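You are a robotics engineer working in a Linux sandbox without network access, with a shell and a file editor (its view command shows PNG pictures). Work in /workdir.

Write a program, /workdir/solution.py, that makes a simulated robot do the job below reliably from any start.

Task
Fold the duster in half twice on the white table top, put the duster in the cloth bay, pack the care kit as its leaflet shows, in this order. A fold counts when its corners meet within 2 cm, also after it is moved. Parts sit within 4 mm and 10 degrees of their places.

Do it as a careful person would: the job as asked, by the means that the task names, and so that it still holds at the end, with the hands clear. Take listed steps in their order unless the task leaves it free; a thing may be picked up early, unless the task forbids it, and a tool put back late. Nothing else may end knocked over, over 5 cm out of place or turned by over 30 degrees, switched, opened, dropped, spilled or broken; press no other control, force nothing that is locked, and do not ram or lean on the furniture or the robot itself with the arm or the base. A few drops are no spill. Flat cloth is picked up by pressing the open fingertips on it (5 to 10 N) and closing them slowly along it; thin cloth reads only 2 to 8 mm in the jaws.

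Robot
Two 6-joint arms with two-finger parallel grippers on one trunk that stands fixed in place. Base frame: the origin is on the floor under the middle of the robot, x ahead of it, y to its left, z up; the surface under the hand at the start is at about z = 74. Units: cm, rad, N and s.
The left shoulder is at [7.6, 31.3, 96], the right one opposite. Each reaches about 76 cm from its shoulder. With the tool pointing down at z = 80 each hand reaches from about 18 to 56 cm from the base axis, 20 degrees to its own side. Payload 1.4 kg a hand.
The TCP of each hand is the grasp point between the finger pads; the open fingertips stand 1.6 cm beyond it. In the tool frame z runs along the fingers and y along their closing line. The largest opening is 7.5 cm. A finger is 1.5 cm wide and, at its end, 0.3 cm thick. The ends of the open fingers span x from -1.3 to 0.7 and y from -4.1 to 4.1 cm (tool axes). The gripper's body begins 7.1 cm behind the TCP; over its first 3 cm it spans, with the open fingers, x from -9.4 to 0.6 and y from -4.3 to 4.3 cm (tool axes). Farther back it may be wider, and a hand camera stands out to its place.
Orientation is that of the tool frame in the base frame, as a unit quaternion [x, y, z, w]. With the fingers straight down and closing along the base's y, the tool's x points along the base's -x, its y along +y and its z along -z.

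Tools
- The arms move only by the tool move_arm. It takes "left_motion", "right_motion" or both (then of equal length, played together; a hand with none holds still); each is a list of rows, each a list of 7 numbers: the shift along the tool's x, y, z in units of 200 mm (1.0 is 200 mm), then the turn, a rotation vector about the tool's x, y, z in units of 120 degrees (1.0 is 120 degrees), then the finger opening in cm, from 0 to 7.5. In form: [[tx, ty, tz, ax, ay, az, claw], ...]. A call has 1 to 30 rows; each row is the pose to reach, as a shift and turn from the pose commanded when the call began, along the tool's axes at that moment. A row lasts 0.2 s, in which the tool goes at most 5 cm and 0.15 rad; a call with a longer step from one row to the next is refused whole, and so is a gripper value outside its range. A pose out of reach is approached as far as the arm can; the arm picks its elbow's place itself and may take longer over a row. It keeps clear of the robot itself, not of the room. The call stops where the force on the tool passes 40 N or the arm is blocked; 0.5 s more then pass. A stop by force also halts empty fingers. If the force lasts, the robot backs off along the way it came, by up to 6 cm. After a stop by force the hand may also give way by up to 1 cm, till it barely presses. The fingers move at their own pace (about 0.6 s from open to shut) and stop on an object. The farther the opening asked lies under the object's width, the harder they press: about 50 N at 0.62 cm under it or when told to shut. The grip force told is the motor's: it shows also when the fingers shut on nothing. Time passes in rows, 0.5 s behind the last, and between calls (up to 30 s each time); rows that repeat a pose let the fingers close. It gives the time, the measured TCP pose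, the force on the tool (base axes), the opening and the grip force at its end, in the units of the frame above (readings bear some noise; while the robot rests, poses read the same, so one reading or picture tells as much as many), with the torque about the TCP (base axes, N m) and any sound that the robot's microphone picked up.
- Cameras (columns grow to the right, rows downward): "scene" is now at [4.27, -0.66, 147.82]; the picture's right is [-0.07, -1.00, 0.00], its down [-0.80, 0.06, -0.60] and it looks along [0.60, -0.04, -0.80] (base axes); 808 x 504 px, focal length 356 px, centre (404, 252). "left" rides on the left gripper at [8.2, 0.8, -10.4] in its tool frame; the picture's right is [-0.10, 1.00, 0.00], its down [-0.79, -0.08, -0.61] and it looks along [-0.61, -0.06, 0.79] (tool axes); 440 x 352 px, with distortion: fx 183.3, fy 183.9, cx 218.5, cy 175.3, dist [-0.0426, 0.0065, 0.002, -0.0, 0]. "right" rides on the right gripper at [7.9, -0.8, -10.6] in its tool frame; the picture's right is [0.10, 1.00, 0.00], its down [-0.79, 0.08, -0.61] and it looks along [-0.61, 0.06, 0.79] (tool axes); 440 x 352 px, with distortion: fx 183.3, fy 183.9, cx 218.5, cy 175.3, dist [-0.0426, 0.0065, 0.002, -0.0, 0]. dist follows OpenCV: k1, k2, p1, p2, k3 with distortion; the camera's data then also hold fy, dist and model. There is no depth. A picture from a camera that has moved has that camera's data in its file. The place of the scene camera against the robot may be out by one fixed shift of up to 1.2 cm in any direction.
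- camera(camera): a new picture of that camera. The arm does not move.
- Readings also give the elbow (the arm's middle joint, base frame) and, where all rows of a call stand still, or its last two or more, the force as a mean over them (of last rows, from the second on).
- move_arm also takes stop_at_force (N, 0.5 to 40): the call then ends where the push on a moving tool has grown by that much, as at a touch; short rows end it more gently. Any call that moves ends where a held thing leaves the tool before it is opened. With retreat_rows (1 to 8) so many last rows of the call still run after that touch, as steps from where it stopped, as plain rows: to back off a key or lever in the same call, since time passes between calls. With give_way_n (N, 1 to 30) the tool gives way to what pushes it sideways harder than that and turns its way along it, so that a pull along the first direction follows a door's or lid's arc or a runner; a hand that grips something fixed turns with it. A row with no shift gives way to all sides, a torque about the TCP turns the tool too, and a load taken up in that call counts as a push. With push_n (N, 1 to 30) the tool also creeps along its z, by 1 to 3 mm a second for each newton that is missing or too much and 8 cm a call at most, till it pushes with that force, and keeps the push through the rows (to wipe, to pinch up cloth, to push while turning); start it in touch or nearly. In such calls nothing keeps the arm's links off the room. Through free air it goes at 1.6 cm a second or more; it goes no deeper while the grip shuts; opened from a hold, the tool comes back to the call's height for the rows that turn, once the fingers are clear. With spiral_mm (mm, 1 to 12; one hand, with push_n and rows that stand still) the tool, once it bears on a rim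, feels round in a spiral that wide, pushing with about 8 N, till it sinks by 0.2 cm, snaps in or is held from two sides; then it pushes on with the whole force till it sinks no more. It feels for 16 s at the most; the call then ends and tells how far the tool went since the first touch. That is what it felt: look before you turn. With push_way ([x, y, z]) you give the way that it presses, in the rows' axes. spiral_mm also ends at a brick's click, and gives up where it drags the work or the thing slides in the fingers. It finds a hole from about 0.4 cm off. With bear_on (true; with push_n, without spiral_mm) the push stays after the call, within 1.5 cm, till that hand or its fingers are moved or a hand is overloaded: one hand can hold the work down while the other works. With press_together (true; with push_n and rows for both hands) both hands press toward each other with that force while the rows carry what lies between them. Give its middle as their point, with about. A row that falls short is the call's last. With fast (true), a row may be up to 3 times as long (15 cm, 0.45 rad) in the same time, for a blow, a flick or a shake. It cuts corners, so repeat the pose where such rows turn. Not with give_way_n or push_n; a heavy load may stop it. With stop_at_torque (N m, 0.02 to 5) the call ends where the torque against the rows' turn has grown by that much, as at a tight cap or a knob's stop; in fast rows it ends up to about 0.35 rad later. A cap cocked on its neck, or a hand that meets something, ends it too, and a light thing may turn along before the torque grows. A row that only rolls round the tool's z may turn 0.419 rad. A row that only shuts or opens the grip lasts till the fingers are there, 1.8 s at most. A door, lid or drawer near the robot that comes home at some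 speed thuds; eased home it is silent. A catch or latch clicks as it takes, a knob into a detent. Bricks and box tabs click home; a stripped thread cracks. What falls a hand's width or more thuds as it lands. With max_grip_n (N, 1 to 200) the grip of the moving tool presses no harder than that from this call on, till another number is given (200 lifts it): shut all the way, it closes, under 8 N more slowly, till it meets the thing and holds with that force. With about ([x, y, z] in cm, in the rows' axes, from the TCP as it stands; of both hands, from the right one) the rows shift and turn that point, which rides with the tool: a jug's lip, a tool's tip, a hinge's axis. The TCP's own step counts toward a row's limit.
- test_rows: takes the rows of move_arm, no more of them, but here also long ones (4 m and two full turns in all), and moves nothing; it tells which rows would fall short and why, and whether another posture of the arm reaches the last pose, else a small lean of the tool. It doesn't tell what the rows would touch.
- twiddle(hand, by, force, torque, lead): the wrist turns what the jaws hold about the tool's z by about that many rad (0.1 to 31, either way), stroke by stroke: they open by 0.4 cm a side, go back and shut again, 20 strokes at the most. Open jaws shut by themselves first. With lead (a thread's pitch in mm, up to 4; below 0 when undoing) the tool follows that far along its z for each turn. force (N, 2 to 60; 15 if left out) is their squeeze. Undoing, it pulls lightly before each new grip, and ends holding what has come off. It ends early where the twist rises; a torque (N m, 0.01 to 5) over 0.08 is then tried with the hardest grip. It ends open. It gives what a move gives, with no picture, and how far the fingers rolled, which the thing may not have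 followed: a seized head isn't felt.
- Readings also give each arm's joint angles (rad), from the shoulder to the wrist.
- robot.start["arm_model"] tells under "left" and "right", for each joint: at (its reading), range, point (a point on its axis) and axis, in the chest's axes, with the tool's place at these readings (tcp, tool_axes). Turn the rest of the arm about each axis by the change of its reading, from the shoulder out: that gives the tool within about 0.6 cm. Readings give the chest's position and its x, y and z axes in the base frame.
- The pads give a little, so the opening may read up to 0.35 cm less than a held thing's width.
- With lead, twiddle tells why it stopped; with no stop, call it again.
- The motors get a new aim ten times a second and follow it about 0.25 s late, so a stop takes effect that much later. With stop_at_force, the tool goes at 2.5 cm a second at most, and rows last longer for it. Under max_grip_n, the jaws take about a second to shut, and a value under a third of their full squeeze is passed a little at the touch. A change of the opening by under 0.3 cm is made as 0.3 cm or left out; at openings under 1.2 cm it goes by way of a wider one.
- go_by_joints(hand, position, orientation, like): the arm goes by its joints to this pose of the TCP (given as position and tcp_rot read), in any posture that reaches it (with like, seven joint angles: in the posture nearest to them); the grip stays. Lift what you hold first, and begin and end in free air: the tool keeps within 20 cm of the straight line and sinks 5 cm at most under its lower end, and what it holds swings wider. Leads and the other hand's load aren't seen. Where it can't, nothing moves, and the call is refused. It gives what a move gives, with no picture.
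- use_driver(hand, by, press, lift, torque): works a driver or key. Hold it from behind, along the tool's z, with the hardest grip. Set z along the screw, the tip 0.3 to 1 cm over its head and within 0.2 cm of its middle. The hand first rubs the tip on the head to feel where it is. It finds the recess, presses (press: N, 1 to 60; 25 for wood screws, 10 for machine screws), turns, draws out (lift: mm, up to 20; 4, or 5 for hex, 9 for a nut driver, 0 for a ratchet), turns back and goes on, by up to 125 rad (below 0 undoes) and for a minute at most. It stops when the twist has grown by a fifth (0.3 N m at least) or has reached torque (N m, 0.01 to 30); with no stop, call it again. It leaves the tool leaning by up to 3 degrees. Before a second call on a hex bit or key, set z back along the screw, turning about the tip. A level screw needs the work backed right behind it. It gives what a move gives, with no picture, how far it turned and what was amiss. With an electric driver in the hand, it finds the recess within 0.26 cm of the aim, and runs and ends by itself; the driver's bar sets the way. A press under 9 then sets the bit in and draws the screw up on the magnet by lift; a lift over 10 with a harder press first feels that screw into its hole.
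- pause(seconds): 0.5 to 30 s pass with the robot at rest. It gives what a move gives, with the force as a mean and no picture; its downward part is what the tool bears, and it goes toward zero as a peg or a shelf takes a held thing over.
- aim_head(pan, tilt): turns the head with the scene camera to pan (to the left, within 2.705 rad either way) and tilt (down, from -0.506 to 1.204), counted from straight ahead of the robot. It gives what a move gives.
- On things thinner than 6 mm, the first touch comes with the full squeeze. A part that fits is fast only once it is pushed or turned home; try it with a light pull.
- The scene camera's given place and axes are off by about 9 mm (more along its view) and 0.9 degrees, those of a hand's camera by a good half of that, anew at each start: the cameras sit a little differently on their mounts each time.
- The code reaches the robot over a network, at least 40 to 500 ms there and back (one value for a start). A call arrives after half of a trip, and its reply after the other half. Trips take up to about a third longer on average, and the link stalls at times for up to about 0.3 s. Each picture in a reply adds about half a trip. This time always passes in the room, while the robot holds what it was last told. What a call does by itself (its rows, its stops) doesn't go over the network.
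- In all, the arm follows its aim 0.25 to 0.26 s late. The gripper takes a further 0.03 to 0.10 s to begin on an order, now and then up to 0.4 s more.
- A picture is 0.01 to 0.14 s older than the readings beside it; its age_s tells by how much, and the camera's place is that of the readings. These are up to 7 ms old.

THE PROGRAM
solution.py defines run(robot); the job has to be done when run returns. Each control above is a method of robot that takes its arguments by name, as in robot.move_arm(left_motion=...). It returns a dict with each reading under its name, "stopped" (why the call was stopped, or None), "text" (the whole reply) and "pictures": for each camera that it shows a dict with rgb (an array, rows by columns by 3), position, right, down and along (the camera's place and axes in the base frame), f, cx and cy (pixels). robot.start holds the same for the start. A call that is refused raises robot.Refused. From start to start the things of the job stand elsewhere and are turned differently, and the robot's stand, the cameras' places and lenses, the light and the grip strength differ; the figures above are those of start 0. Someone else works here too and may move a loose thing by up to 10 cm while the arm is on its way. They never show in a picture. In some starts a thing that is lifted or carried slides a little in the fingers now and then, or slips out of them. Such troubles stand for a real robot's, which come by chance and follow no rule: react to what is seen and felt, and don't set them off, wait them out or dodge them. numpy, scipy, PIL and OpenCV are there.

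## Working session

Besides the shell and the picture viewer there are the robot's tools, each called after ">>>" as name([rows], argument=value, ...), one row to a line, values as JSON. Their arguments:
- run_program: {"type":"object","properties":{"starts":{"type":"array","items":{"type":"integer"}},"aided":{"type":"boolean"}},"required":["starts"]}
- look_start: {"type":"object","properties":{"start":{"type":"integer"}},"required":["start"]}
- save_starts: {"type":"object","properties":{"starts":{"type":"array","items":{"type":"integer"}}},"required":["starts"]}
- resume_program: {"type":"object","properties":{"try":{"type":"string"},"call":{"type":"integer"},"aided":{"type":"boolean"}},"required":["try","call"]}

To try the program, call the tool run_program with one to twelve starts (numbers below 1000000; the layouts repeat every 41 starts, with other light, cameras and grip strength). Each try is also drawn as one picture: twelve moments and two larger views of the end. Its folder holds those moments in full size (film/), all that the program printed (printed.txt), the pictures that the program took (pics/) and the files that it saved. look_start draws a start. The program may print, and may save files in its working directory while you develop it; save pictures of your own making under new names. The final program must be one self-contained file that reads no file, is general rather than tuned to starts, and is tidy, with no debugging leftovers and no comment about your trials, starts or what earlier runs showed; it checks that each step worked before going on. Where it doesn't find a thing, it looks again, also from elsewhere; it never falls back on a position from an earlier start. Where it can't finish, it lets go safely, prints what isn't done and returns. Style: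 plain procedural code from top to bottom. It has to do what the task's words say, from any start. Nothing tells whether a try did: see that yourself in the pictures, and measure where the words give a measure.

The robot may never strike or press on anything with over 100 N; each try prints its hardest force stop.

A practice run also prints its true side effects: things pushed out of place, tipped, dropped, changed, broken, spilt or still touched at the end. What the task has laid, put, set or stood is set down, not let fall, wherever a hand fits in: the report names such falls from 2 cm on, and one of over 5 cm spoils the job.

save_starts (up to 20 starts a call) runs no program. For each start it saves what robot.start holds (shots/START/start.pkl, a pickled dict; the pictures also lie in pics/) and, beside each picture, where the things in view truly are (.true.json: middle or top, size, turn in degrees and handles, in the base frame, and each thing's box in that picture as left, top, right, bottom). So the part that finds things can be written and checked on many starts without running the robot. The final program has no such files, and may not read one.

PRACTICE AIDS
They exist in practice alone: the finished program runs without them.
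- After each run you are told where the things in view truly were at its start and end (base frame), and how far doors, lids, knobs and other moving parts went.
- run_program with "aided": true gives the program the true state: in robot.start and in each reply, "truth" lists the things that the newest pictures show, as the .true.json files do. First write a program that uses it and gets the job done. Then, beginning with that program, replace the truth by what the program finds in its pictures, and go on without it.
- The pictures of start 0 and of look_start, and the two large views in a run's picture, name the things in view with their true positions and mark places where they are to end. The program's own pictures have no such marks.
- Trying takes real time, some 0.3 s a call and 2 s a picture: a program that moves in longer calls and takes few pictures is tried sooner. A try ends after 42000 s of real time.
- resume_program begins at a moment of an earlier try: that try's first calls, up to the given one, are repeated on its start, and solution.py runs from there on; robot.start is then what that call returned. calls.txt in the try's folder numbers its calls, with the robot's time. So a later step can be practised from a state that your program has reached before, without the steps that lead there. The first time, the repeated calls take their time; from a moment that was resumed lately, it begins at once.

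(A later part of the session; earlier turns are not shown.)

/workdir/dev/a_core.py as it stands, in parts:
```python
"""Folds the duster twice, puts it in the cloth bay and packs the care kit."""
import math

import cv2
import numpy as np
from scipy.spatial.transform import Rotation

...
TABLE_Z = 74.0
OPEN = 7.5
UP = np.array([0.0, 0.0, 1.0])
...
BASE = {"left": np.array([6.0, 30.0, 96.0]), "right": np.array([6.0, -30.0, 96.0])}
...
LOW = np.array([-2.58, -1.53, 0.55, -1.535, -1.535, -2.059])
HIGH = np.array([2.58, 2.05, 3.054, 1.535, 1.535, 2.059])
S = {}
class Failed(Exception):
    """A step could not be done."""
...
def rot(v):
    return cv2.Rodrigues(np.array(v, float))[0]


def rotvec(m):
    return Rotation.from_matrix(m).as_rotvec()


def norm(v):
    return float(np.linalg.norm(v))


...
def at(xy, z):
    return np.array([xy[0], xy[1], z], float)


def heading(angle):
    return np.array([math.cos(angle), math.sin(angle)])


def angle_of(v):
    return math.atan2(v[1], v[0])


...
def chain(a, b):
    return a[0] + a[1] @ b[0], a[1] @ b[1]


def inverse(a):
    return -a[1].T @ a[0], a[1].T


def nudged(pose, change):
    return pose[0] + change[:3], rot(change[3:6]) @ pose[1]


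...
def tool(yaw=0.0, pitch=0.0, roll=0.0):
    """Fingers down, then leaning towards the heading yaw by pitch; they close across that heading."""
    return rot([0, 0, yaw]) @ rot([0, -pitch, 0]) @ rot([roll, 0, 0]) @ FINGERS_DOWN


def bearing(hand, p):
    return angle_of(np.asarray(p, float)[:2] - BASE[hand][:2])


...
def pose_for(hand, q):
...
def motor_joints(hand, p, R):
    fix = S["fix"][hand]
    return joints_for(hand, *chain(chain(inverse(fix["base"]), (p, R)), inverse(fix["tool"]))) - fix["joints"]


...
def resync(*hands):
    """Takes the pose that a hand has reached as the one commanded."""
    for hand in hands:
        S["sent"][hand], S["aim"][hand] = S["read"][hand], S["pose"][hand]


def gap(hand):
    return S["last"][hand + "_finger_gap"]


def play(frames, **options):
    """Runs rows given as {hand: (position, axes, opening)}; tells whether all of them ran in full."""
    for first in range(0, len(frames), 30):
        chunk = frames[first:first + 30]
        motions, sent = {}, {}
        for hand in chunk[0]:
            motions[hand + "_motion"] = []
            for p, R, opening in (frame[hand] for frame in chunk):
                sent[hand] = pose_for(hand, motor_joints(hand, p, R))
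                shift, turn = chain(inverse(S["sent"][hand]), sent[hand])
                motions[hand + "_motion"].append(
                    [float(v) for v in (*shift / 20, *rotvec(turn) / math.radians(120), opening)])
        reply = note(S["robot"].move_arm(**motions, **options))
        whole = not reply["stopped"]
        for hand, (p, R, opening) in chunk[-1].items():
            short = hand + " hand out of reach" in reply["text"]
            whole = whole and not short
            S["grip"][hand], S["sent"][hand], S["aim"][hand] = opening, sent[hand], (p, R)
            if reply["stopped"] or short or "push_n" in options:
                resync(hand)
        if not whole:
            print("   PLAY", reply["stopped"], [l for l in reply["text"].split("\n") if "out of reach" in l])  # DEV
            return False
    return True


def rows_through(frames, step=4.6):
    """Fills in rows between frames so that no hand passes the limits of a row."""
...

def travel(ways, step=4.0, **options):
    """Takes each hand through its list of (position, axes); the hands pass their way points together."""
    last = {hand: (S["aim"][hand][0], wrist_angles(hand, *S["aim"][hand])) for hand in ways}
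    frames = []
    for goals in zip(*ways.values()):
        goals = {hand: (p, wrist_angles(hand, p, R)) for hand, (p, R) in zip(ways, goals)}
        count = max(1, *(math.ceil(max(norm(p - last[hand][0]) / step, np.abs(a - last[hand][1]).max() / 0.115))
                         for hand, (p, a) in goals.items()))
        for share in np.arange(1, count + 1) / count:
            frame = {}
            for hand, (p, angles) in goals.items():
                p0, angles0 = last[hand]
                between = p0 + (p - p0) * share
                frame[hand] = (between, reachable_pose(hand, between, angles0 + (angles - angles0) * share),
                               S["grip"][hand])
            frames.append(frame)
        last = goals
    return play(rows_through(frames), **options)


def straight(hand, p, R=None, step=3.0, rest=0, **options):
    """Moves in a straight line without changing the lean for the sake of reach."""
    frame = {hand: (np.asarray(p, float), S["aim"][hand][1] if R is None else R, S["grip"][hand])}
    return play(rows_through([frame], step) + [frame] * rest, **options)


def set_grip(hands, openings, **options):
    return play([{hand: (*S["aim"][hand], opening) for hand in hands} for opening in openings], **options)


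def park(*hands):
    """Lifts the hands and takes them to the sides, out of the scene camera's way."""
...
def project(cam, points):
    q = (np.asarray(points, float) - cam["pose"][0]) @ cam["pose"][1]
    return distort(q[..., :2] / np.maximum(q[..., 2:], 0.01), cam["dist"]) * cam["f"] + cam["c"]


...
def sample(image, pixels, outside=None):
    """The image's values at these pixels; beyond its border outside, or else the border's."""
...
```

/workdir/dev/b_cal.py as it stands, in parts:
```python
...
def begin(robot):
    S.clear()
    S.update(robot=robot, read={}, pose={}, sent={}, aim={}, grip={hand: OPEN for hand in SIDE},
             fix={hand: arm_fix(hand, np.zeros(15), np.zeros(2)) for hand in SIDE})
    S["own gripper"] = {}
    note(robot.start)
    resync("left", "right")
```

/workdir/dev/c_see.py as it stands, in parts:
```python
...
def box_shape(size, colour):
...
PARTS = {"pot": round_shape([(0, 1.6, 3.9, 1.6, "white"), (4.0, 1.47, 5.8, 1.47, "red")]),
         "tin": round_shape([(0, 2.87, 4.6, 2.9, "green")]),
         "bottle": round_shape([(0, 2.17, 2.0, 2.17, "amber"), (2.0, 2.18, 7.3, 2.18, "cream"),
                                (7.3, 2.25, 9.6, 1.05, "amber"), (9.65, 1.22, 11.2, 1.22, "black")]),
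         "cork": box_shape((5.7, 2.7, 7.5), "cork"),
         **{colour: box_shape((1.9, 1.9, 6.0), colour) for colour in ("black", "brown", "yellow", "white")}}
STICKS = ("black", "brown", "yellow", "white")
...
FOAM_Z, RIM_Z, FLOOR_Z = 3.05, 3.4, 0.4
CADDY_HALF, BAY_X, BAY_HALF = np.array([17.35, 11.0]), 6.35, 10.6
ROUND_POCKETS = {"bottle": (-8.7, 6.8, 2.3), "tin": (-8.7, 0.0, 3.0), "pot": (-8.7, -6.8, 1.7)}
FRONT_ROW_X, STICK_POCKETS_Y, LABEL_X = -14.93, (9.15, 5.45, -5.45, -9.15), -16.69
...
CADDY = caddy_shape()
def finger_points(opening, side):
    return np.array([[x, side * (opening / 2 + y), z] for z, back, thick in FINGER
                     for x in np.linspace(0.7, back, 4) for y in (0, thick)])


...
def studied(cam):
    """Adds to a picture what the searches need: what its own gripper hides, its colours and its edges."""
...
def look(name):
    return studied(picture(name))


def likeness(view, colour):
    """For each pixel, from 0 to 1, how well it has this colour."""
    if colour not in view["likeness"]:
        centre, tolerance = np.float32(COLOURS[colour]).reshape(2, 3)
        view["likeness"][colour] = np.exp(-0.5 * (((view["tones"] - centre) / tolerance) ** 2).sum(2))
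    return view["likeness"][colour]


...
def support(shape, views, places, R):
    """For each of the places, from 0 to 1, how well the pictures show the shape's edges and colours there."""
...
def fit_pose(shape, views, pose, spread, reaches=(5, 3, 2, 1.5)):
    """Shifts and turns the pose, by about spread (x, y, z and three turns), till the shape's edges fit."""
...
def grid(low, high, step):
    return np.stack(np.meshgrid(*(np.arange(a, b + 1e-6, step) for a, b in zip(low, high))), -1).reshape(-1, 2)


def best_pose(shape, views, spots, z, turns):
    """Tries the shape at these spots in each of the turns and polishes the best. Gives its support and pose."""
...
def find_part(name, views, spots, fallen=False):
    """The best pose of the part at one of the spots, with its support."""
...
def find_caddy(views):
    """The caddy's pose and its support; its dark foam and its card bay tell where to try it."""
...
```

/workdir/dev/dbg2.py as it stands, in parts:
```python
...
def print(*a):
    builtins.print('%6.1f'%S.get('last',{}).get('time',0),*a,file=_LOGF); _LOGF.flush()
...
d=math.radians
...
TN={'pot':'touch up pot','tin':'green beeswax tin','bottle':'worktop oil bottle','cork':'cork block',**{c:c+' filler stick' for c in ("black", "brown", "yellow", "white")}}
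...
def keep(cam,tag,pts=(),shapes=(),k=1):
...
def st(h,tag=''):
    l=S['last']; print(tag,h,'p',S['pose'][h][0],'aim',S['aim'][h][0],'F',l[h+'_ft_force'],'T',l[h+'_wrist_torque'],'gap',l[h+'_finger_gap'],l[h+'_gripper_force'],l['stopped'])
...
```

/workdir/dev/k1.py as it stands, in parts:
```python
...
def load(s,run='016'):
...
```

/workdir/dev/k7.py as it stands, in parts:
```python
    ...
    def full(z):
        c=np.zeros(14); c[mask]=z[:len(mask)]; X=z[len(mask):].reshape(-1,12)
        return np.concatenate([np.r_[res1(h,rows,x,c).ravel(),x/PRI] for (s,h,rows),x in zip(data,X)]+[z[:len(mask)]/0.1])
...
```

```bash
cd /workdir/dev; python - <<'E'
import json,numpy as np
L=[]
for s in range(31):
    T=json.load(open(f'../shots/{s}/pics/000_scene.true.json'))['things']; D={t['name']:t for t in T}
    P=[(n.split()[0]+n.split()[-1][:3],np.array(t['centre'][:2])) for n,t in D.items() if any(k in n for k in('stick','pot','tin','cork','bottle'))]
    cad=D['care kit caddy']['centre'] if 'care kit caddy' in D else None
    for n,c in P: L.append((s,n,c,np.linalg.norm(c-[6,30]),min(np.linalg.norm(c-o) for m,o in P if m!=n),cad))
    if cad and cad[0]<35: print('near',s,cad,len(P))
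print('far',[(s,n,c.tolist(),round(r)) for s,n,c,r,_,_ in sorted(L,key=lambda a:-a[3])[:12]])
print('near',[(s,n,c.tolist(),round(r)) for s,n,c,r,_,_ in sorted(L,key=lambda a:a[2][0])[:14]])
print('close',[(s,n,round(d,1)) for s,n,c,r,d,_ in sorted(L,key=lambda a:a[4])[:20]])
E
cat > e8.py <<'E'
def run(robot):
    begin(robot)
    h='right'
    travel({h:[(np.array([30.,-35,95]),tool(0,0))]})
    def test(p,R,g):
        ms=[]
        for pp in (at([30,p[1]],p[2]+4),p):
            s,t=chain(inverse(S['sent'][h]),(pp,R)); ms.append([float(v) for v in (*s/20,*rotvec(t)/d(120),g)])
        r=robot.test_rows(right_motion=ms); t=r['text']
        import re
        m=re.findall(r'row (\d): ([^;]*); short by ([\d.]+)',t)
        return '%5.1f%s'%(p[0]+float(m[0][2]),'B' if 'body' in m[0][1] else 'R') if m and m[0][0]=='2' else '  ok  ' if not m else ' row1 '
    print(test(np.array([12,-30.4,79.3]),tool(0,0),2))
    for g in (2.6,7.5):
      for z in (76,79.3,86,93):
        for y in (-10,-22,-30.4,-36,-45,-54):
            print(g,z,y,' || '.join(' '.join(test(np.array([12,y,z]),tool(d(yaw),d(pitch)),g) for pitch in (-30,0,20)) for yaw in (0,90,-90)))
        if g>5: break
E
cat a_core.py b_cal.py c_see.py dbg2.py e8.py > ../solution.py
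```

```text
near 7 [33.1, -39.5, 75.7] 8
near 10 [33.1, -39.5, 75.7] 8
near 25 [33.1, -44.5, 75.7] 8
far [(27, 'greentin', [75.8, 16.6], 71), (13, 'touchpot', [67.2, 3.7], 67), (2, 'yellowsti', [71.4, 21.4], 66), (21, 'worktopbot', [71.4, 22.9], 66), (3, 'brownsti', [71.5, 26.5], 66), (17, 'worktopbot', [69.7, 15.0], 65), (27, 'yellowsti', [71.2, 33.4], 65), (2, 'whitesti', [70.2, 33.0], 64), (11, 'yellowsti', [68.0, 16.4], 63), (13, 'worktopbot', [68.9, 29.8], 63), (5, 'greentin', [67.2, 16.9], 63), (2, 'greentin', [65.1, 9.5], 63)]
near [(19, 'yellowsti', [20.8, 27.5], 15), (3, 'touchpot', [21.3, 33.6], 16), (29, 'brownsti', [21.3, 33.2], 16), (12, 'whitesti', [21.5, 10.1], 25), (7, 'worktopbot', [22.2, 23.3], 18), (4, 'whitesti', [22.6, 9.9], 26), (14, 'brownsti', [22.6, 14.2], 23), (24, 'corkblo', [22.7, 2.2], 32), (4, 'greentin', [22.9, -3.2], 37), (7, 'yellowsti', [22.9, 12.4], 24), (16, 'brownsti', [23.1, 15.9], 22), (14, 'whitesti', [23.5, 41.7], 21), (24, 'whitesti', [23.8, 19.3], 21), (7, 'greentin', [23.9, 35.4], 19)]
close [(17, 'whitesti', np.float64(4.6)), (17, 'yellowsti', np.float64(4.6)), (12, 'touchpot', np.float64(5.0)), (12, 'yellowsti', np.float64(5.0)), (28, 'brownsti', np.float64(5.4)), (28, 'yellowsti', np.float64(5.4)), (28, 'blacksti', np.float64(5.4)), (10, 'whitesti', np.float64(5.9)), (10, 'yellowsti', np.float64(5.9)), (7, 'touchpot', np.float64(6.0)), (7, 'brownsti', np.float64(6.0)), (26, 'touchpot', np.float64(6.0)), (26, 'whitesti', np.float64(6.0)), (16, 'blacksti', np.float64(6.1)), (16, 'yellowsti', np.float64(6.1)), (5, 'blacksti', np.float64(6.1)), (5, 'yellowsti', np.float64(6.1)), (5, 'worktopbot', np.float64(6.2)), (5, 'whitesti', np.float64(6.2)), (12, 'brownsti', np.float64(6.2))]
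```

>>> run_program(starts=[7])

```text
start 7: the program ran to its end; ended at 28 s after 272 calls; force stops 0; side effects: none; picture: runs/018_start7/film.png
truly, at the start (base frame, cm): duster middle [38.2, -7.2, 76.0], its own corners [[35.4, -12.6, 74.1], [43.7, -16.1, 74.1], [33.9, -11.5, 77.5], [33.6, 4.1, 74.1]], 21% lying open; white table top top [46.0, -7.0, 74.0], turned -90.0 degrees; cloth bay top [39.5, -39.5, 74.4], turned -90.0 degrees; worktop oil bottle middle [22.2, 23.3, 79.6], turned 63.0 degrees; green beeswax tin middle [23.9, 35.4, 76.3], turned 66.0 degrees; touch up pot middle [40.4, 30.3, 76.9], turned -177.0 degrees; cork block middle [49.1, 24.3, 77.7], turned 154.0 degrees; brown filler stick middle [41.5, 24.4, 77.0], turned 149.0 degrees; white filler stick middle [53.2, 8.3, 77.0], turned -5.0 degrees; black filler stick middle [36.1, 15.5, 77.0], turned 90.0 degrees; yellow filler stick middle [22.9, 12.4, 77.0], turned -117.0 degrees; care kit caddy middle [33.1, -39.5, 75.7], turned -90.0 degrees; care kit leaflet middle [66.0, -35.8, 87.3], turned -98.0 degrees
truly, at the end (base frame, cm): duster middle [38.2, -7.2, 76.0], its own corners [[35.4, -12.6, 74.1], [43.7, -16.1, 74.1], [33.9, -11.5, 77.5], [33.6, 4.1, 74.1]], 21% lying open; white table top top [46.0, -7.0, 74.0], turned -90.0 degrees; cloth bay top [39.5, -39.5, 74.4], turned -90.0 degrees; worktop oil bottle middle [22.2, 23.3, 79.6], turned 63.0 degrees; green beeswax tin middle [23.9, 35.4, 76.3], turned 66.0 degrees; touch up pot middle [40.4, 30.3, 76.9], turned -177.0 degrees; cork block middle [49.1, 24.3, 77.7], turned 154.0 degrees; brown filler stick middle [41.5, 24.4, 77.0], turned 149.0 degrees; white filler stick middle [53.2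, 8.3, 77.0], turned -5.0 degrees; black filler stick middle [36.1, 15.5, 77.0], turned 90.0 degrees; yellow filler stick middle [22.9, 12.4, 77.0], turned -117.0 degrees; care kit caddy middle [33.1, -39.5, 75.7], turned -90.0 degrees; care kit leaflet middle [66.0, -35.8, 87.3], turned -98.0 degrees
```

```bash
cd /workdir/runs/018_start7; cat log.txt | cut -c7-200
```

```text
  23.0B
 2.6 76 -10  15.8B  17.3B  26.7B ||  23.1B  23.1B  23.1B ||  23.1R  row1   row1 
 2.6 76 -22  15.8B  18.9B  26.6B ||  23.1B  23.1B  23.1B ||  23.1B  23.1B  24.8R
 2.6 76 -30.4  15.8B  20.5B  26.6B ||  23.1B  23.1B  23.1B ||  23.1B  23.1B  23.1B
 2.6 76 -36  15.8B  19.1B  26.6B ||  23.1B  23.1B  23.1B ||  23.1B  23.1B  23.1B
 2.6 76 -45  15.8B  17.2B  20.0B ||  23.1B  25.9R  row1  ||   ok     ok    23.1B
 2.6 76 -54   ok     ok     ok   ||  row1   row1   row1  ||   ok     ok    18.8B
 2.6 79.3 -10  17.9B  17.2B  19.1B ||  row1   22.4B  22.7B ||  23.1R  row1   row1 
 2.6 79.3 -22  17.9B  17.2B  22.5B ||  23.1B  22.4B  22.7B ||  23.1B  22.5B  24.8R
 2.6 79.3 -30.4  17.9B  23.0B  24.3B ||  23.1B  22.5B  22.7B ||  23.1B  22.4B  22.7B
 2.6 79.3 -36  17.9B  17.3B  22.8B ||  23.1B  22.5B  22.7B ||  23.1B  22.4B  22.7B
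 2.6 79.3 -45  17.9B  17.2B  19.0B ||  23.1B  25.9R  row1  ||   ok     ok    22.7B
 2.6 79.3 -54   ok     ok     ok   ||  30.1R  row1   row1  ||   ok     ok     ok  
 2.6 86 -10  17.5B  17.2B  16.8B ||  row1   18.7B  19.4B ||  23.2R  row1   row1 
 2.6 86 -22  17.5B  17.3B  20.5B ||  19.4B  18.7B  19.4B ||  19.4B  19.3B  24.8R
 2.6 86 -30.4  17.5B  22.4B  26.7B ||  19.4B  19.1B  19.5B ||  19.4B  19.4B  19.5B
 2.6 86 -36  17.5B  17.3B  21.9B ||  19.4B  19.5B  21.1R ||  19.4B  18.5B  19.4B
 2.6 86 -45  17.5B  17.3B  16.9B ||  16.7B  25.9R  row1  ||   ok     ok    14.3B
 2.6 86 -54  row1    ok     ok   ||  30.1R  row1   row1  ||  row1    ok     ok  
 2.6 93 -10  row1    ok     ok   ||  row1    ok     ok   ||  23.2R  row1   row1 
 2.6 93 -22  row1   12.8B  13.8B ||   ok     ok    14.4B ||  19.4B  17.8B  24.8R
 2.6 93 -30.4  row1   17.3B  22.5B ||  18.2B  17.9B  18.1B ||  17.6B  18.1B  18.2B
 2.6 93 -36  row1   13.6B  14.5B ||  19.0B  18.1B  21.1R ||  13.6B  15.2B  16.5B
 2.6 93 -45  row1    ok     ok   ||  18.2B  25.9R  row1  ||  row1    ok     ok  
 2.6 93 -54  row1    ok     ok   ||  30.0R  row1   row1  ||  row1    ok     ok  
 7.5 76 -10  15.8B  17.3B  26.7B ||  23.1B  23.1B  23.1B ||  23.1R  row1   row1 
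 7.5 76 -22  15.8B  18.9B  26.6B ||  23.1B  23.1B  23.1B ||  23.1B  23.1B  24.8R
 7.5 76 -30.4  15.8B  20.5B  26.6B ||  23.1B  23.1B  23.1B ||  23.1B  23.1B  23.1B
 7.5 76 -36  15.8B  19.1B  26.6B ||  23.1B  23.1B  23.1B ||  23.1B  23.1B  23.1B
 7.5 76 -45  15.8B  17.2B  20.0B ||  23.1B  25.9R  row1  ||   ok     ok    23.1B
 7.5 76 -54   ok     ok     ok   ||  row1   row1   row1  ||   ok     ok    18.8B
```

```bash
cd /workdir/dev
python - <<'E'
s=open('a_core.py').read()
s=s.replace('''def travel(ways, step=4.0, **options):
    """Takes each hand through its list of (position, axes); the hands pass their way points together."""''','''def frames_along(ways, step=4.0):
    """Frames that take each hand through its list of (position, axes); the hands pass their way points together."""''')
s=s.replace('''        last = goals
    return play(rows_through(frames), **options)
''','''        last = goals
    return frames


def travel(ways, step=4.0, **options):
    return play(rows_through(frames_along(ways, step)), **options)


def accepted(hand, poses):
    """Asks the robot whether the hand could take the last two of these poses without meeting the robot itself."""
    steps = (chain(inverse(S["sent"][hand]), pose_for(hand, motor_joints(hand, *pose))) for pose in poses)
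    text = S["robot"].test_rows(**{hand + "_motion": [row_of(step, S["grip"][hand]) for step in steps]})["text"]
    short = re.search(r"fall short: row ([\\d, ]+)", text)
    return not short or max(int(row) for row in re.findall(r"\\d+", short.group(1))) < len(poses) - 1
''')
s=s.replace('''                shift, turn = chain(inverse(S["sent"][hand]), sent[hand])
                motions[hand + "_motion"].append(
                    [float(v) for v in (*shift / 20, *rotvec(turn) / math.radians(120), opening)])
''','''                motions[hand + "_motion"].append(row_of(chain(inverse(S["sent"][hand]), sent[hand]), opening))
''')
s=s.replace('''def play(frames''','''def row_of(step, opening):
    return [float(v) for v in (*step[0] / 20, *rotvec(step[1]) / math.radians(120), opening)]


def play(frames''')
s=s.replace('import math\n','import math\nimport re\n')
s=s.replace('''def nudged(''','''def raised(pose, height):
    return pose[0] + UP * height, pose[1]


def turned(pose, angle):
    return pose[0], pose[1] @ rot([0, 0, angle])


def nudged(''')
open('a_core.py','w').write(s)
E
cat > d_parts.py <<'E'


# ---------------------------------------------------------------- what stands where

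TABLE = box_shape((68.0, 118.0, 3.0), "white")
SEEN = 0.3


def find_table(view):
    """The middle of the table top: its outline is tried round about the caddy and the duster."""
    spots = grid(S["caddy"][0][:2] + [0, 18], S["caddy"][0][:2] + [26, 46], 0.5)
    return best_pose(TABLE, [view], spots, TABLE_Z - 1.5, [np.eye(3)])[1][0][:2]


def block(low, high):
    """An obstacle (pose, half sizes, is round) that is square to the base frame."""
    low, high = np.array(low, float), np.array(high, float)
    return ((low + high) / 2, np.eye(3)), (high - low) / 2, False


def obstacles(without=()):
    """Everything that a hand has to keep off, by name."""
    x, y = S["table"]
    things = {name: (pose, PARTS[name]["size"] / 2, PARTS[name]["round"]) for name, pose in S["parts"].items()}
    things["caddy"] = (raised(S["caddy"], 1.55), np.append(CADDY_HALF, 1.55), False)
    things["bay"] = (chain(S["caddy"], (np.array([BAY_X, 0, 2.0]), np.eye(3))), np.array([11.0, 11.0, 2.0]), False)
    things["plate"] = block((-20, -46, 78), (15.5, 46, 83))
    things["leaflet"] = block((x + 9, y - 52, 70), (x + 30, y - 1, 101))
    things["next table"] = block((0, y + 61, 70), (x + 40, y + 120, 78))
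    if S["duster"] is not None:
        things["duster"] = S["duster"]
    return {name: thing for name, thing in things.items() if name not in without}


def distances(points, thing):
    (p, R), half, is_round = thing
    q = (points - p) @ R
    over = np.abs(q) - half
    if is_round:
        over = np.stack([np.hypot(q[..., 0], q[..., 1]) - half[0], over[..., 2]], -1)
    return np.linalg.norm(np.maximum(over, 0), axis=-1) + np.minimum(over.max(-1), 0)


def clearance(points, things):
    return min(float(distances(points, thing).min()) for thing in things.values())


def hand_points(opening):
    """Points on the fingers, the gripper's body and its camera, in tool axes."""
    body = [[-4.4 + 5 * math.cos(a), 5 * math.sin(a), z] for a in np.arange(10) * math.pi / 5
            for z in (-7.1, -10.0, -14.0, -18.0)]
    rail = [[x, y, -7.1] for x in (0.6, -2.0, -4.5, -7.0) for y in np.linspace(-7, 7, 7)]
    camera = [[8.6 + x, y, -11.4 + z] for x in (-1.7, 1.7) for y in (-2.2, 0, 2.2) for z in (-1.7, 1.7)]
    return np.vstack([finger_points(opening, 1), finger_points(opening, -1), body, rail, camera, [[4.0, 0, -11.0]]])


def placed(points, pose):
    return pose[0] + points @ pose[1].T


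def table_spots(step, border):
    x, y = S["table"]
    return grid((max(x - 34 + border, 17), y - 59 + border), (x + 34 - border, y + 59 - border), step)


def is_upright(pose):
    return pose[1][2, 2] > 0.95


def search_part(name, views, near=None, radius=0.0):
    """Looks for the part in these pictures, standing or fallen, wherever nothing else is known to be."""
    spots = table_spots(0.5, 0.0) if near is None else grid(near[:2] - radius, near[:2] + radius, 0.3)
    places = np.column_stack([spots, np.full(len(spots), TABLE_Z + 1)])
    room = np.min([distances(places, thing) for thing in obstacles((name, "duster", "plate")).values()], 0)
    spots = spots[room > 0.3]
    if not len(spots):
        return None
    standing, fallen = (find_part(name, views, spots, lying) for lying in (False, True))
    score, pose = fallen if fallen[0] > standing[0] + 0.08 else standing
    print("search", name, len(views), "%.2f %.2f" % (standing[0], fallen[0]), pose and pose[0])  # DEV
    return pose if score > SEEN else None


def overview(hand, spot, side):
    """A picture of the spot by a hand's camera, from well above everything and from one side."""
    yaw = bearing(hand, spot) + side
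    reach = np.clip(norm(spot[:2] - BASE[hand][:2]) - 6, 24, 40)
    p = at(BASE[hand][:2] + reach * heading(bearing(hand, spot) - side / 2), 94.0)
    p[0] = max(p[0], 25.0)
    here = S["aim"][hand]
    travel({hand: [raised(here, max(0.0, 94 - here[0][2])), (p, tool(yaw, 0.05))]})
    return look(hand)


def locate(name):
    """Finds a part that is not where it was thought to be: first from the head, then also with the hands' cameras."""
    last = S["parts"].pop(name, None)
    park("left", "right")
    views = [look("scene")]
    pose = search_part(name, views) if name != "white" else None
    middle = at(S["table"] + [-10, 25], TABLE_Z)
    for spot in ([] if last is None else [last[0]]) + [middle, middle - [0, 35, 0], middle + [-12, 12, 0]]:
        if pose is None:
            hand = "left" if spot[1] > -5 else "right"
            views += [overview(hand, spot, side) for side in (-0.4, 0.4)]
            park(hand)
            pose = search_part(name, views)
    if pose is None:
        raise Failed(f"the part '{name}' is not to be found")
    S["parts"][name] = pose


# ---------------------------------------------------------------- planning a part's move

GRIP_HEIGHT = {"pot": 5.2, "tin": 4.65, "bottle": 6.2, "cork": 6.0, **{stick: 5.7 for stick in STICKS}}


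def grasp_of(name, pitch, crosswise):
    """The tool's pose in the part's frame, and how wide the part is between the fingers."""
    size, R = PARTS[name]["size"], tool(math.pi / 2 * crosswise, pitch)
    pad = at((0, 0), GRIP_HEIGHT[name] - 1.0 - size[2] / 2)
    return (pad - R @ [-0.3, 0, 1.0], R), size[1 - crosswise]


def variants(name, pose):
    """The poses in which the part looks the same."""
    count = 24 if PARTS[name]["round"] else 2 if name == "cork" else 4
    return [turned(pose, 2 * math.pi * k / count) for k in range(count)]


def tool_on(pose, grasp):
    """The tool's pose for this grasp of a part at pose, with the fingertips kept off the table."""
    held_at = chain(pose, grasp)
    return raised(held_at, max(0.0, TABLE_Z + 0.35 - placed(finger_points(2, 1), held_at)[:, 2].min()))


def easiest(hand, options, grasp, opening, things, limit=math.inf):
    """Of (cost, part's pose) options the cheapest at which the hand can hold the part, clear of everything."""
    ranked = []
    for cost, pose in options:
        held_at = tool_on(pose, grasp)
        q = motor_joints(hand, *held_at)
        spare = min((q - LOW).min(), (HIGH - q).min())
        if spare > 0.04 and abs(held_at[1][2, 1]) < 0.15:
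            ranked.append((cost + 0.25 * abs(q[5]) + 0.3 * abs(q[4]) + 2 * max(0.0, 0.3 - spare), pose, held_at))
    best, points = None, hand_points(opening)
    for cost, pose, held_at in sorted(ranked, key=lambda entry: entry[0]):
        if cost >= limit:
            break
        cloud = placed(points, held_at)
        room = min(clearance(cloud, things), cloud[:, 2].min() - TABLE_Z + 0.5)
        cost += 0.8 * max(0.0, 1.5 - room)
        if room > 0.3 and cost < limit and (held_at[0][0] > 29 or accepted(
                hand, [(held_at[0] + [10, 0, 8], held_at[1]), raised(held_at, 6), held_at])):
            best, limit = (cost, pose), cost
    return best


def plan_move(hand, name, goals, pitches, without=()):
    """The best way for a hand to take the part and set it at one of the (cost, pose) goals, or None."""
    things, best = obstacles((name, *without)), None
    starts = [(0.0, pose) for pose in variants(name, S["parts"][name])]
    for pitch in sorted(np.radians(pitches), key=abs):
        for crosswise in (0, 1) if name == "cork" else (0,):
            grasp, width = grasp_of(name, pitch, crosswise)
            limit = (best["cost"] if best else math.inf) - abs(pitch)
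            start = easiest(hand, starts, grasp, min(width + 2.0, OPEN), things, limit)
            goal = start and easiest(hand, goals, grasp, width + 0.8, things, limit - start[0])
            if goal:
                best = {"hand": hand, "name": name, "cost": abs(pitch) + start[0] + goal[0], "grasp": grasp,
                        "width": width, "start": start[1], "goal": goal[1], "pitch": pitch}
    return best


def standing_places(name, hand, wanted, allowed):
    """(cost, pose) for standing the part on free table at one of the allowed spots, cheaper near wanted."""
    spots = table_spots(2.0, 5.5)
    spots = spots[allowed(spots) & (spots[:, 0] > 27) & (np.linalg.norm(spots - BASE[hand][:2], axis=1) < 56)]
    places = np.column_stack([spots, np.full(len(spots), TABLE_Z + 2)])
    room = np.min([distances(places, thing) for thing in obstacles((name,)).values()], 0) - PARTS[name]["size"][0] / 2
    costs = np.where(room > 2.5, 0.06 * np.linalg.norm(spots - wanted, axis=1) + 0.3 * np.maximum(0, 6 - room), np.inf)
    order = [i for i in np.argsort(costs) if np.isfinite(costs[i])]
    z = TABLE_Z + PARTS[name]["size"][2] / 2
    return [(costs[i], (at(spots[i], z), rot([0, 0, bearing(hand, spots[i]) + turn])))
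            for i in order[:10] + order[10::12] for turn in (0, 0.75, -0.75, math.pi / 2, -math.pi / 2)]


# ---------------------------------------------------------------- moving a part

def go_over(hand, goal, load=None, without=()):
    """Takes the hand, and the points of its load, to goal by way of a height that clears everything."""
    points, things = hand_points(S["grip"][hand]), obstacles(without)
    points = points if load is None else np.vstack([points, load])
    here = S["aim"][hand]
    for level in np.arange(TABLE_Z + 2.5, TABLE_Z + 15, 1.5):
        way = [raised(pose, max(0.0, level - placed(points, pose)[:, 2].min())) for pose in (here, goal)]
        way[1:1] = [(at([29, pose[0][1]], pose[0][2]), pose[1]) for pose in way
                    if pose[0][0] < 28 and abs(pose[0][1]) < 48 and norm(goal[0][:2] - here[0][:2]) > 6]
        frames = frames_along({hand: way})[len(frames_along({hand: way[:1]})):]
        if all(clearance(placed(points, frame[hand][:2]), things) > 1.2 for frame in frames):
            break
    return travel({hand: way + [goal]})


def settle(hand, goal, step=2.0):
    """Moves to goal and takes up once what the soft joints leave between the command and the pose."""
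    whole = straight(hand, *goal, step=step)
    behind = goal[0] - S["pose"][hand][0]
    if whole and 0.12 < norm(behind) < 1.0:
        whole = straight(hand, goal[0] + behind, goal[1])
    return whole


def closer_look(name, view, pose, radius):
    """The part's pose in a hand's picture if it still rests the same way near pose; else None."""
    shape = PARTS[name]
    turns = [0.0] if shape["round"] and is_upright(pose) else np.arange(-0.3, 0.31, 0.15)
    score, found = best_pose(shape, [view], grid(pose[0][:2] - radius, pose[0][:2] + radius, 0.2), pose[0][2],
                             [rot([0, 0, turn]) @ pose[1] for turn in turns])
    keep(view, name + "_look", shapes=[(shape, found)] if found else [])  # DEV
    print("look", name, "%.2f" % score, found and found[0] - pose[0], S["truth"].get(TN[name], {}).get("centre"))  # DEV
    return found if score > (0.2 if name == "white" else SEEN) else None


def take(plan):
    """Grips the part as planned. Gives its pose in the tool's frame, or None if it was not there or not gripped."""
    hand, name, grasp, pose = plan["hand"], plan["name"], plan["grasp"], plan["start"]
    S["grip"][hand] = min(plan["width"] + 2.0, OPEN)
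    top = placed(PARTS[name]["edges"][0], pose)[:, 2].max()
    above = top + 1.0 - placed(finger_points(2, 1), tool_on(pose, grasp))[:, 2].min()
    if not go_over(hand, raised(tool_on(pose, grasp), above)):
        return None
    for radius, height in ((1.6, above), (0.6, 0.0)):
        seen = closer_look(name, look(hand), pose, radius)
        if seen is None:
            straight(hand, *raised(S["aim"][hand], above - height))
            return None
        pose = S["parts"][name] = seen
        goal = tool_on(pose, grasp)
        if height and norm(goal[0][:2] - S["pose"][hand][0][:2]) > 0.3:
            straight(hand, *raised(goal, height))
        if (height or norm(goal[0] - S["pose"][hand][0]) > 0.15) and not settle(hand, goal):
            straight(hand, *raised(S["aim"][hand], above))
            return None
    set_grip([hand], [plan["width"] + 0.8, plan["width"] + 0.3, 0.0, 0.0])
    st(hand, "gripped")  # DEV
    if not holds(plan):
        let_go_of(plan)
        return None
    view = look(hand)
    pose = S["parts"][name] = closer_look(name, view, pose, 0.4) or pose
    return chain(inverse(view["tool"]), pose)


def holds(plan):
    return abs(gap(plan["hand"]) - plan["width"]) < 0.7


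def let_go_of(plan, by=1.6):
    """Opens the fingers and lifts them clear of the part."""
    hand = plan["hand"]
    set_grip([hand], [min(plan["width"] + extra, OPEN) for extra in (0.3, by, by)])
    travel({hand: [raised(S["aim"][hand], 4.0 if plan["name"] != "bottle" else 8.0)]}, step=2.0)


def in_hand(plan, view, held):
    """The part's pose in the tool's frame as this picture shows it; it can slide or swing between the pads."""
    shape, mounted = PARTS[plan["name"]], dict(view, pose=S["fix"][plan["hand"]]["mount"])
    tries = [fit_pose(shape, [mounted], (held[0] + held[1][:, 2] * -slid, held[1]), [0.1, 0.03, 0.3, 0, 0.03, 0.01], (3, 2, 1.5))
             for slid in (0.0, 0.4, 0.8, 1.3)]
    scores = [float(support(shape, [mounted], p[None], R)[0]) for p, R in [held] + tries]
    best = int(np.argmax(np.array(scores) + [0.06, 0, 0, 0, 0]))
    print("in hand", np.round(scores, 2), held[0], tries[0][0] - held[0], np.degrees(rotvec(tries[0][1] @ held[1].T)), best)  # DEV
    return ([held] + tries)[best]


def carry(plan, held, goal):
    """Carries the part till it is at the pose goal. Tells whether it is still in the hand."""
    hand, name = plan["hand"], plan["name"]
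    S["parts"].pop(name, None)
    load = placed(PARTS[name]["edges"][0][::4], held)
    for _ in range(2):
        if go_over(hand, chain(goal, inverse(held)), load) or not holds(plan):
            break
    return holds(plan)


def stand(plan, held):
    """Carries the part to its goal on the table and sets it down."""
    hand, name, goal = plan["hand"], plan["name"], plan["goal"]
    if not carry(plan, held, raised(goal, 2.0)):
        return False
    held = in_hand(plan, look(hand), held)
    travel({hand: [chain(raised(goal, height), inverse(held)) for height in (1.0, 0.4, 0.0, -0.3)]}, step=1.0)
    st(hand, "stood")  # DEV
    S["parts"][name] = (at(chain(S["pose"][hand], held)[0], goal[0][2]), goal[1])
    let_go_of(plan)
    return True


def shift_part(hand, name, wanted, allowed):
    """Stands the part elsewhere, first moving a part that is in the way. Tells whether there was a way to try."""
    pitches = (-45, -30, -15, 0, 10, 20, 30, 40, 48, 55, 60)
    goals = standing_places(name, hand, wanted, allowed)
    plan = plan_move(hand, name, goals, pitches)
    if plan is None:
        for other in [other for other in S["parts"] if other != name and other not in S["packed"]]:
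            if plan is None and plan_move(hand, name, goals, pitches, (other,)):
                spot = S["parts"][name][0][:2]
                goals = standing_places(other, hand, S["table"] + [-15, 45],
                                        lambda spots: np.linalg.norm(spots - spot, axis=1) > 22)
                plan = plan_move(hand, other, goals, pitches)
    if plan is None:
        return False
    print("shift", hand, plan["name"], "pitch %.0f cost %.2f" % (np.degrees(plan["pitch"]), plan["cost"]), plan["start"][0], plan["goal"][0])  # DEV
    held = take(plan)
    if held is None or not stand(plan, held):
        locate(plan["name"])
    return True


# ---------------------------------------------------------------- packing

def pocket_pose(name):
    x, y = ROUND_POCKETS[name][:2] if name in ROUND_POCKETS else (FRONT_ROW_X, S["stick pockets"].get(name, 0.0))
    seat = np.array([x, y, FLOOR_Z + PARTS[name]["size"][2] / 2])
    return chain(S["caddy"], (seat, rot([0, 0, math.pi / 2])))


def read_labels(views):
    """Which stick belongs in which pocket, from the colours of the labels in front of the pockets."""
    spots = placed(np.array([[LABEL_X, y, FOAM_Z] for y in STICK_POCKETS_Y]), S["caddy"])
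    votes = np.zeros((4, 4))
    for view in views:
        pixels = project(view, spots)
        votes += [sample(likeness(view, stick), pixels) * sample(view["free"], pixels, 0) for stick in STICKS]
    print("labels", votes)  # DEV
    return {STICKS[i]: STICK_POCKETS_Y[j] for i, j in zip(*linear_sum_assignment(-votes))}


def without_load(view, plan, held):
    """The same picture with what the held part covers left out."""
    outline = project(dict(view, pose=S["fix"][plan["hand"]]["mount"]), placed(PARTS[plan["name"]]["edges"][0], held))
    covered = cv2.fillPoly(np.zeros_like(view["free"]), [cv2.convexHull(np.int32(outline + 0.5))], 1)
    return dict(view, free=view["free"] * (1 - cv2.dilate(covered, np.ones((7, 7), np.uint8))))


def insert(plan, held):
    """Carries the part over its pocket, lines it up by the hand's camera and sets it in."""
    hand, name = plan["hand"], plan["name"]
    seat, depth = chain(inverse(S["caddy"]), plan["goal"]), FOAM_Z - FLOOR_Z
    if not carry(plan, held, raised(plan["goal"], depth + 1.0)):
        return False
    for attempt in range(3):
        for _ in range(4):
            view = look(hand)
            held = in_hand(plan, view, held)
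            caddy = fit_pose(CADDY, [without_load(view, plan, held)], S["caddy"], [0.5, 0.5, 0.3, 0.005, 0.005, 0.02], (7, 4, 2, 1.5))
            goal = chain(raised(chain(caddy, seat), depth + 0.5), inverse(held))
            off, turn = goal[0] - view["tool"][0], rotvec(goal[1] @ view["tool"][1].T)
            keep(view, name + "_servo", shapes=[(CADDY, caddy), (PARTS[name], chain(view["tool"], held))], k=2)  # DEV
            print("servo", name, off, np.degrees(turn), "caddy", caddy[0] - S["caddy"][0], "true", np.array(S["truth"].get(TN[name], {}).get("centre", [0, 0, 0])) - S["truth"].get("care kit caddy", {}).get("centre", [0, 0, 0]) - seat[0], S["truth"].get(TN[name], {}).get("tilt"))  # DEV
            if norm(off[:2]) < 0.08 and off[2] > -0.4 and norm(turn) < 0.025:
                break
            straight(hand, *nudged(S["aim"][hand], np.append(off, turn)))
        seated = goal[0][2] - depth - 0.5
        straight(hand, *raised(S["aim"][hand], -1.6), step=0.5, rest=1)
        st(hand, "down %.2f" % (S["pose"][hand][0][2] - seated))  # DEV
        still = [{hand: (*S["aim"][hand], 0.0)}] * 3
        down = [float(v) for v in S["aim"][hand][1].T @ -UP]
        if S["pose"][hand][0][2] > seated + depth - 0.5:
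            play(still, push_n=6, spiral_mm=5, push_way=down)
            st(hand, "spiral %.2f" % (S["pose"][hand][0][2] - seated))  # DEV
            print(S["last"]["text"].split("\n")[-3:])  # DEV
        else:
            straight(hand, *raised(S["aim"][hand], seated - 0.4 - S["pose"][hand][0][2]), step=0.6, rest=1)
            st(hand, "home %.2f" % (S["pose"][hand][0][2] - seated))  # DEV
        if not holds(plan):
            return False
        if S["pose"][hand][0][2] < seated + 1.0:
            break
        straight(hand, *raised(S["aim"][hand], 3.0))
        resync(hand)
    S["parts"][name] = chain(S["caddy"], seat)
    let_go_of(plan, 0.9)
    return True


def pack(name):
    """Gets the part into its pocket; the left hand first passes it over where the right one cannot reach it."""
    relay = np.array([max(30.0, S["table"][0] - 27), -8.0])
    for _ in range(8):
        goals = [(0.0, pose) for pose in variants(name, pocket_pose(name))]
        plan = plan_move("right", name, goals, (-15, 0, 5, 10, 15, 20))
        if plan is not None:
            print("insert", name, "pitch %.0f cost %.2f" % (np.degrees(plan["pitch"]), plan["cost"]), plan["start"][0], np.degrees(angle_of(-chain(plan["goal"], plan["grasp"])[1][:, 0])))  # DEV
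            held = take(plan)
            if held is not None and insert(plan, held):
                S["packed"].append(name)
                return
            locate(name)
            continue
        hands = ("left", "right") if S["parts"][name][0][1] > 3 else ("right", "left")
        for hand in hands:
            if hand == "left" or S["aim"]["left"][0][1] < 45:
                park("right" if hand == "left" and S["aim"]["right"][0][1] > -25 else "left")
            if shift_part(hand, name, relay - [0, 8 * (hand == "right")], lambda spots: spots[:, 1] > S["caddy"][0][1]):
                if hand == "left" and S["parts"][name][0][1] < 15:
                    park("left")
                break
        else:
            raise Failed(f"no hand can get at the part '{name}'")
    raise Failed(f"the part '{name}' is not in its pocket")


def survey_things(views):
    """Finds the caddy, the table and the parts in the survey's pictures."""
    views = [studied(view) for view in views]
    score, S["caddy"] = find_caddy([view for view in views if view["name"] != "left"])
    if score < SEEN:
        raise Failed("the caddy is not to be found")
    S.update(table=find_table(views[0]), parts={}, packed=[], duster=None)
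    S["stick pockets"] = read_labels([view for view in views if view["name"] == "right"])
    print("caddy", score, S["caddy"][0], "table", S["table"], S["stick pockets"])  # DEV
    for name in PARTS:
        pose = search_part(name, [view for view in views if view["name"] != "right"])
        if pose is None:
            locate(name)
        else:
            S["parts"][name] = pose
E
sed -i 's/^from scipy.spatial.transform/from scipy.optimize import linear_sum_assignment\nfrom scipy.spatial.transform/' a_core.py
cat > p5.py <<'E'
for f in('a_core','b_cal','c_see','d_parts'): exec(open(f+'.py').read())
import pickle,time
np.set_printoptions(suppress=True,precision=2,linewidth=200)
accepted=lambda *a:True
for s in (3,7,12,18,20,22):
    F,V=pickle.load(open(f'/tmp/views{s}.pkl','rb')); S.update(F); t0=time.time()
    print(s,V[0]['truth']['white table top']['top']); survey_things([v for v in V if v['tag']=='survey']); print(time.time()-t0)
    if s<10:
      for n in PARTS:
        t0=time.time(); p=plan_move('left',n,standing_places(n,'left',np.array([30,-8]),lambda s:s[:,1]>-30),(-45, -30, -15, 0, 10, 20, 30, 40, 48, 55, 60))
        old=S['parts'][n]; S['parts'][n]=p['goal']; q=plan_move('right',n,[(0.0, pose) for pose in variants(n, pocket_pose(n))],(-15, 0, 5, 10, 15, 20))
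        print(n,old[0],np.degrees(p['pitch']).round(),round(p['cost'],2),p['goal'][0],q and (np.degrees(q['pitch']).round(),round(q['cost'],2),np.degrees(angle_of(-chain(q["goal"], q["grasp"])[1][:, 0])).round()),round(time.time()-t0,1)); S['parts'][n]=pocket_pose(n)
E
python p5.py
```

```text
3 [51.0, -12.0, 74.0]
labels [[0.   0.   0.   0.91]
 [0.   0.   1.53 0.01]
 [0.   1.81 0.   0.  ]
 [2.49 0.   0.   0.31]]
caddy 0.853592787478761 [ 38.53 -44.38  74.  ] table [ 54.17 -10.53] {'black': -9.15, 'brown': -5.45, 'yellow': 5.45, 'white': 9.15}
search pot 9 0.79 0.25 [21.69 33.95 76.9 ]
search tin 9 0.73 0.57 [59.08 15.08 76.3 ]
search bottle 9 0.71 0.14 [44.03 22.65 79.6 ]
search cork 9 0.81 0.43 [27.95 25.92 77.75]
search black 9 0.70 0.43 [63.46 26.72 77.  ]
search brown 9 0.70 0.39 [72.34 26.96 77.  ]
search yellow 9 0.64 0.24 [29.27  3.36 77.  ]
search white 9 0.52 0.53 [47.23 14.19 77.  ]
28.824026346206665
pot [21.69 33.95 76.9 ] 0.0 0.06 [29.67 -8.03 76.9 ] (np.float64(0.0), np.float64(0.53), np.float64(-45.0)) 0.1
tin [59.08 15.08 76.3 ] 20.0 0.64 [29.67 -8.03 76.3 ] (np.float64(0.0), np.float64(0.98), np.float64(-45.0)) 0.2
bottle [44.03 22.65 79.6 ] 0.0 0.06 [29.67 -8.03 79.6 ] (np.float64(0.0), np.float64(0.11), np.float64(-45.0)) 0.1
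cork [27.95 25.92 77.75] 0.0 0.09 [29.67 -8.03 77.75] (np.float64(0.0), np.float64(0.3), np.float64(-90.0)) 0.1
black [63.46 26.72 77.  ] 30.0 0.73 [29.67 -8.03 77.  ] (np.float64(0.0), np.float64(0.22), np.float64(-90.0)) 0.0
brown [72.34 26.96 77.  ] 48.0 0.95 [29.67 -8.03 77.  ] (np.float64(5.0), np.float64(0.53), np.float64(-90.0)) 0.1
yellow [29.27  3.36 77.  ] 0.0 0.21 [29.67 -8.03 77.  ] (np.float64(5.0), np.float64(1.28), np.float64(-90.0)) 0.1
white [47.23 14.19 77.  ] 0.0 0.1 [29.67 -8.03 77.  ] (np.float64(15.0), np.float64(0.91), np.float64(-0.0)) 0.1
7 [46.0, -7.0, 74.0]
labels [[0.   0.   0.   0.95]
 [0.   0.   1.29 0.  ]
 [0.   1.98 0.   0.  ]
 [1.9  0.   0.   0.42]]
caddy 0.8026061732016778 [ 33.13 -39.52  74.  ] table [53.8   6.61] {'black': -9.15, 'brown': -5.45, 'yellow': 5.45, 'white': 9.15}
search pot 9 0.74 0.29 [40.3  30.42 76.9 ]
search tin 9 0.75 0.44 [23.71 35.57 76.3 ]
search bottle 9 0.15 0.13 [22.79 23.16 79.6 ]Traceback (most recent call last):
  File "/workdir/dev/p5.py", line 7, in <module>
    print(s,V[0]['truth']['white table top']['top']); survey_things([v for v in V if v['tag']=='survey']); print(time.time()-t0)
                                                      ~~~~~~~~~~~~~^^^^^^^^^^^^^^^^^^^^^^^^^^^^^^^^^^^^^^
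  File "<string>", line 428, in survey_things
  File "<string>", line 98, in locate
  File "<string>", line 292, in park
KeyError: 'aim'
```

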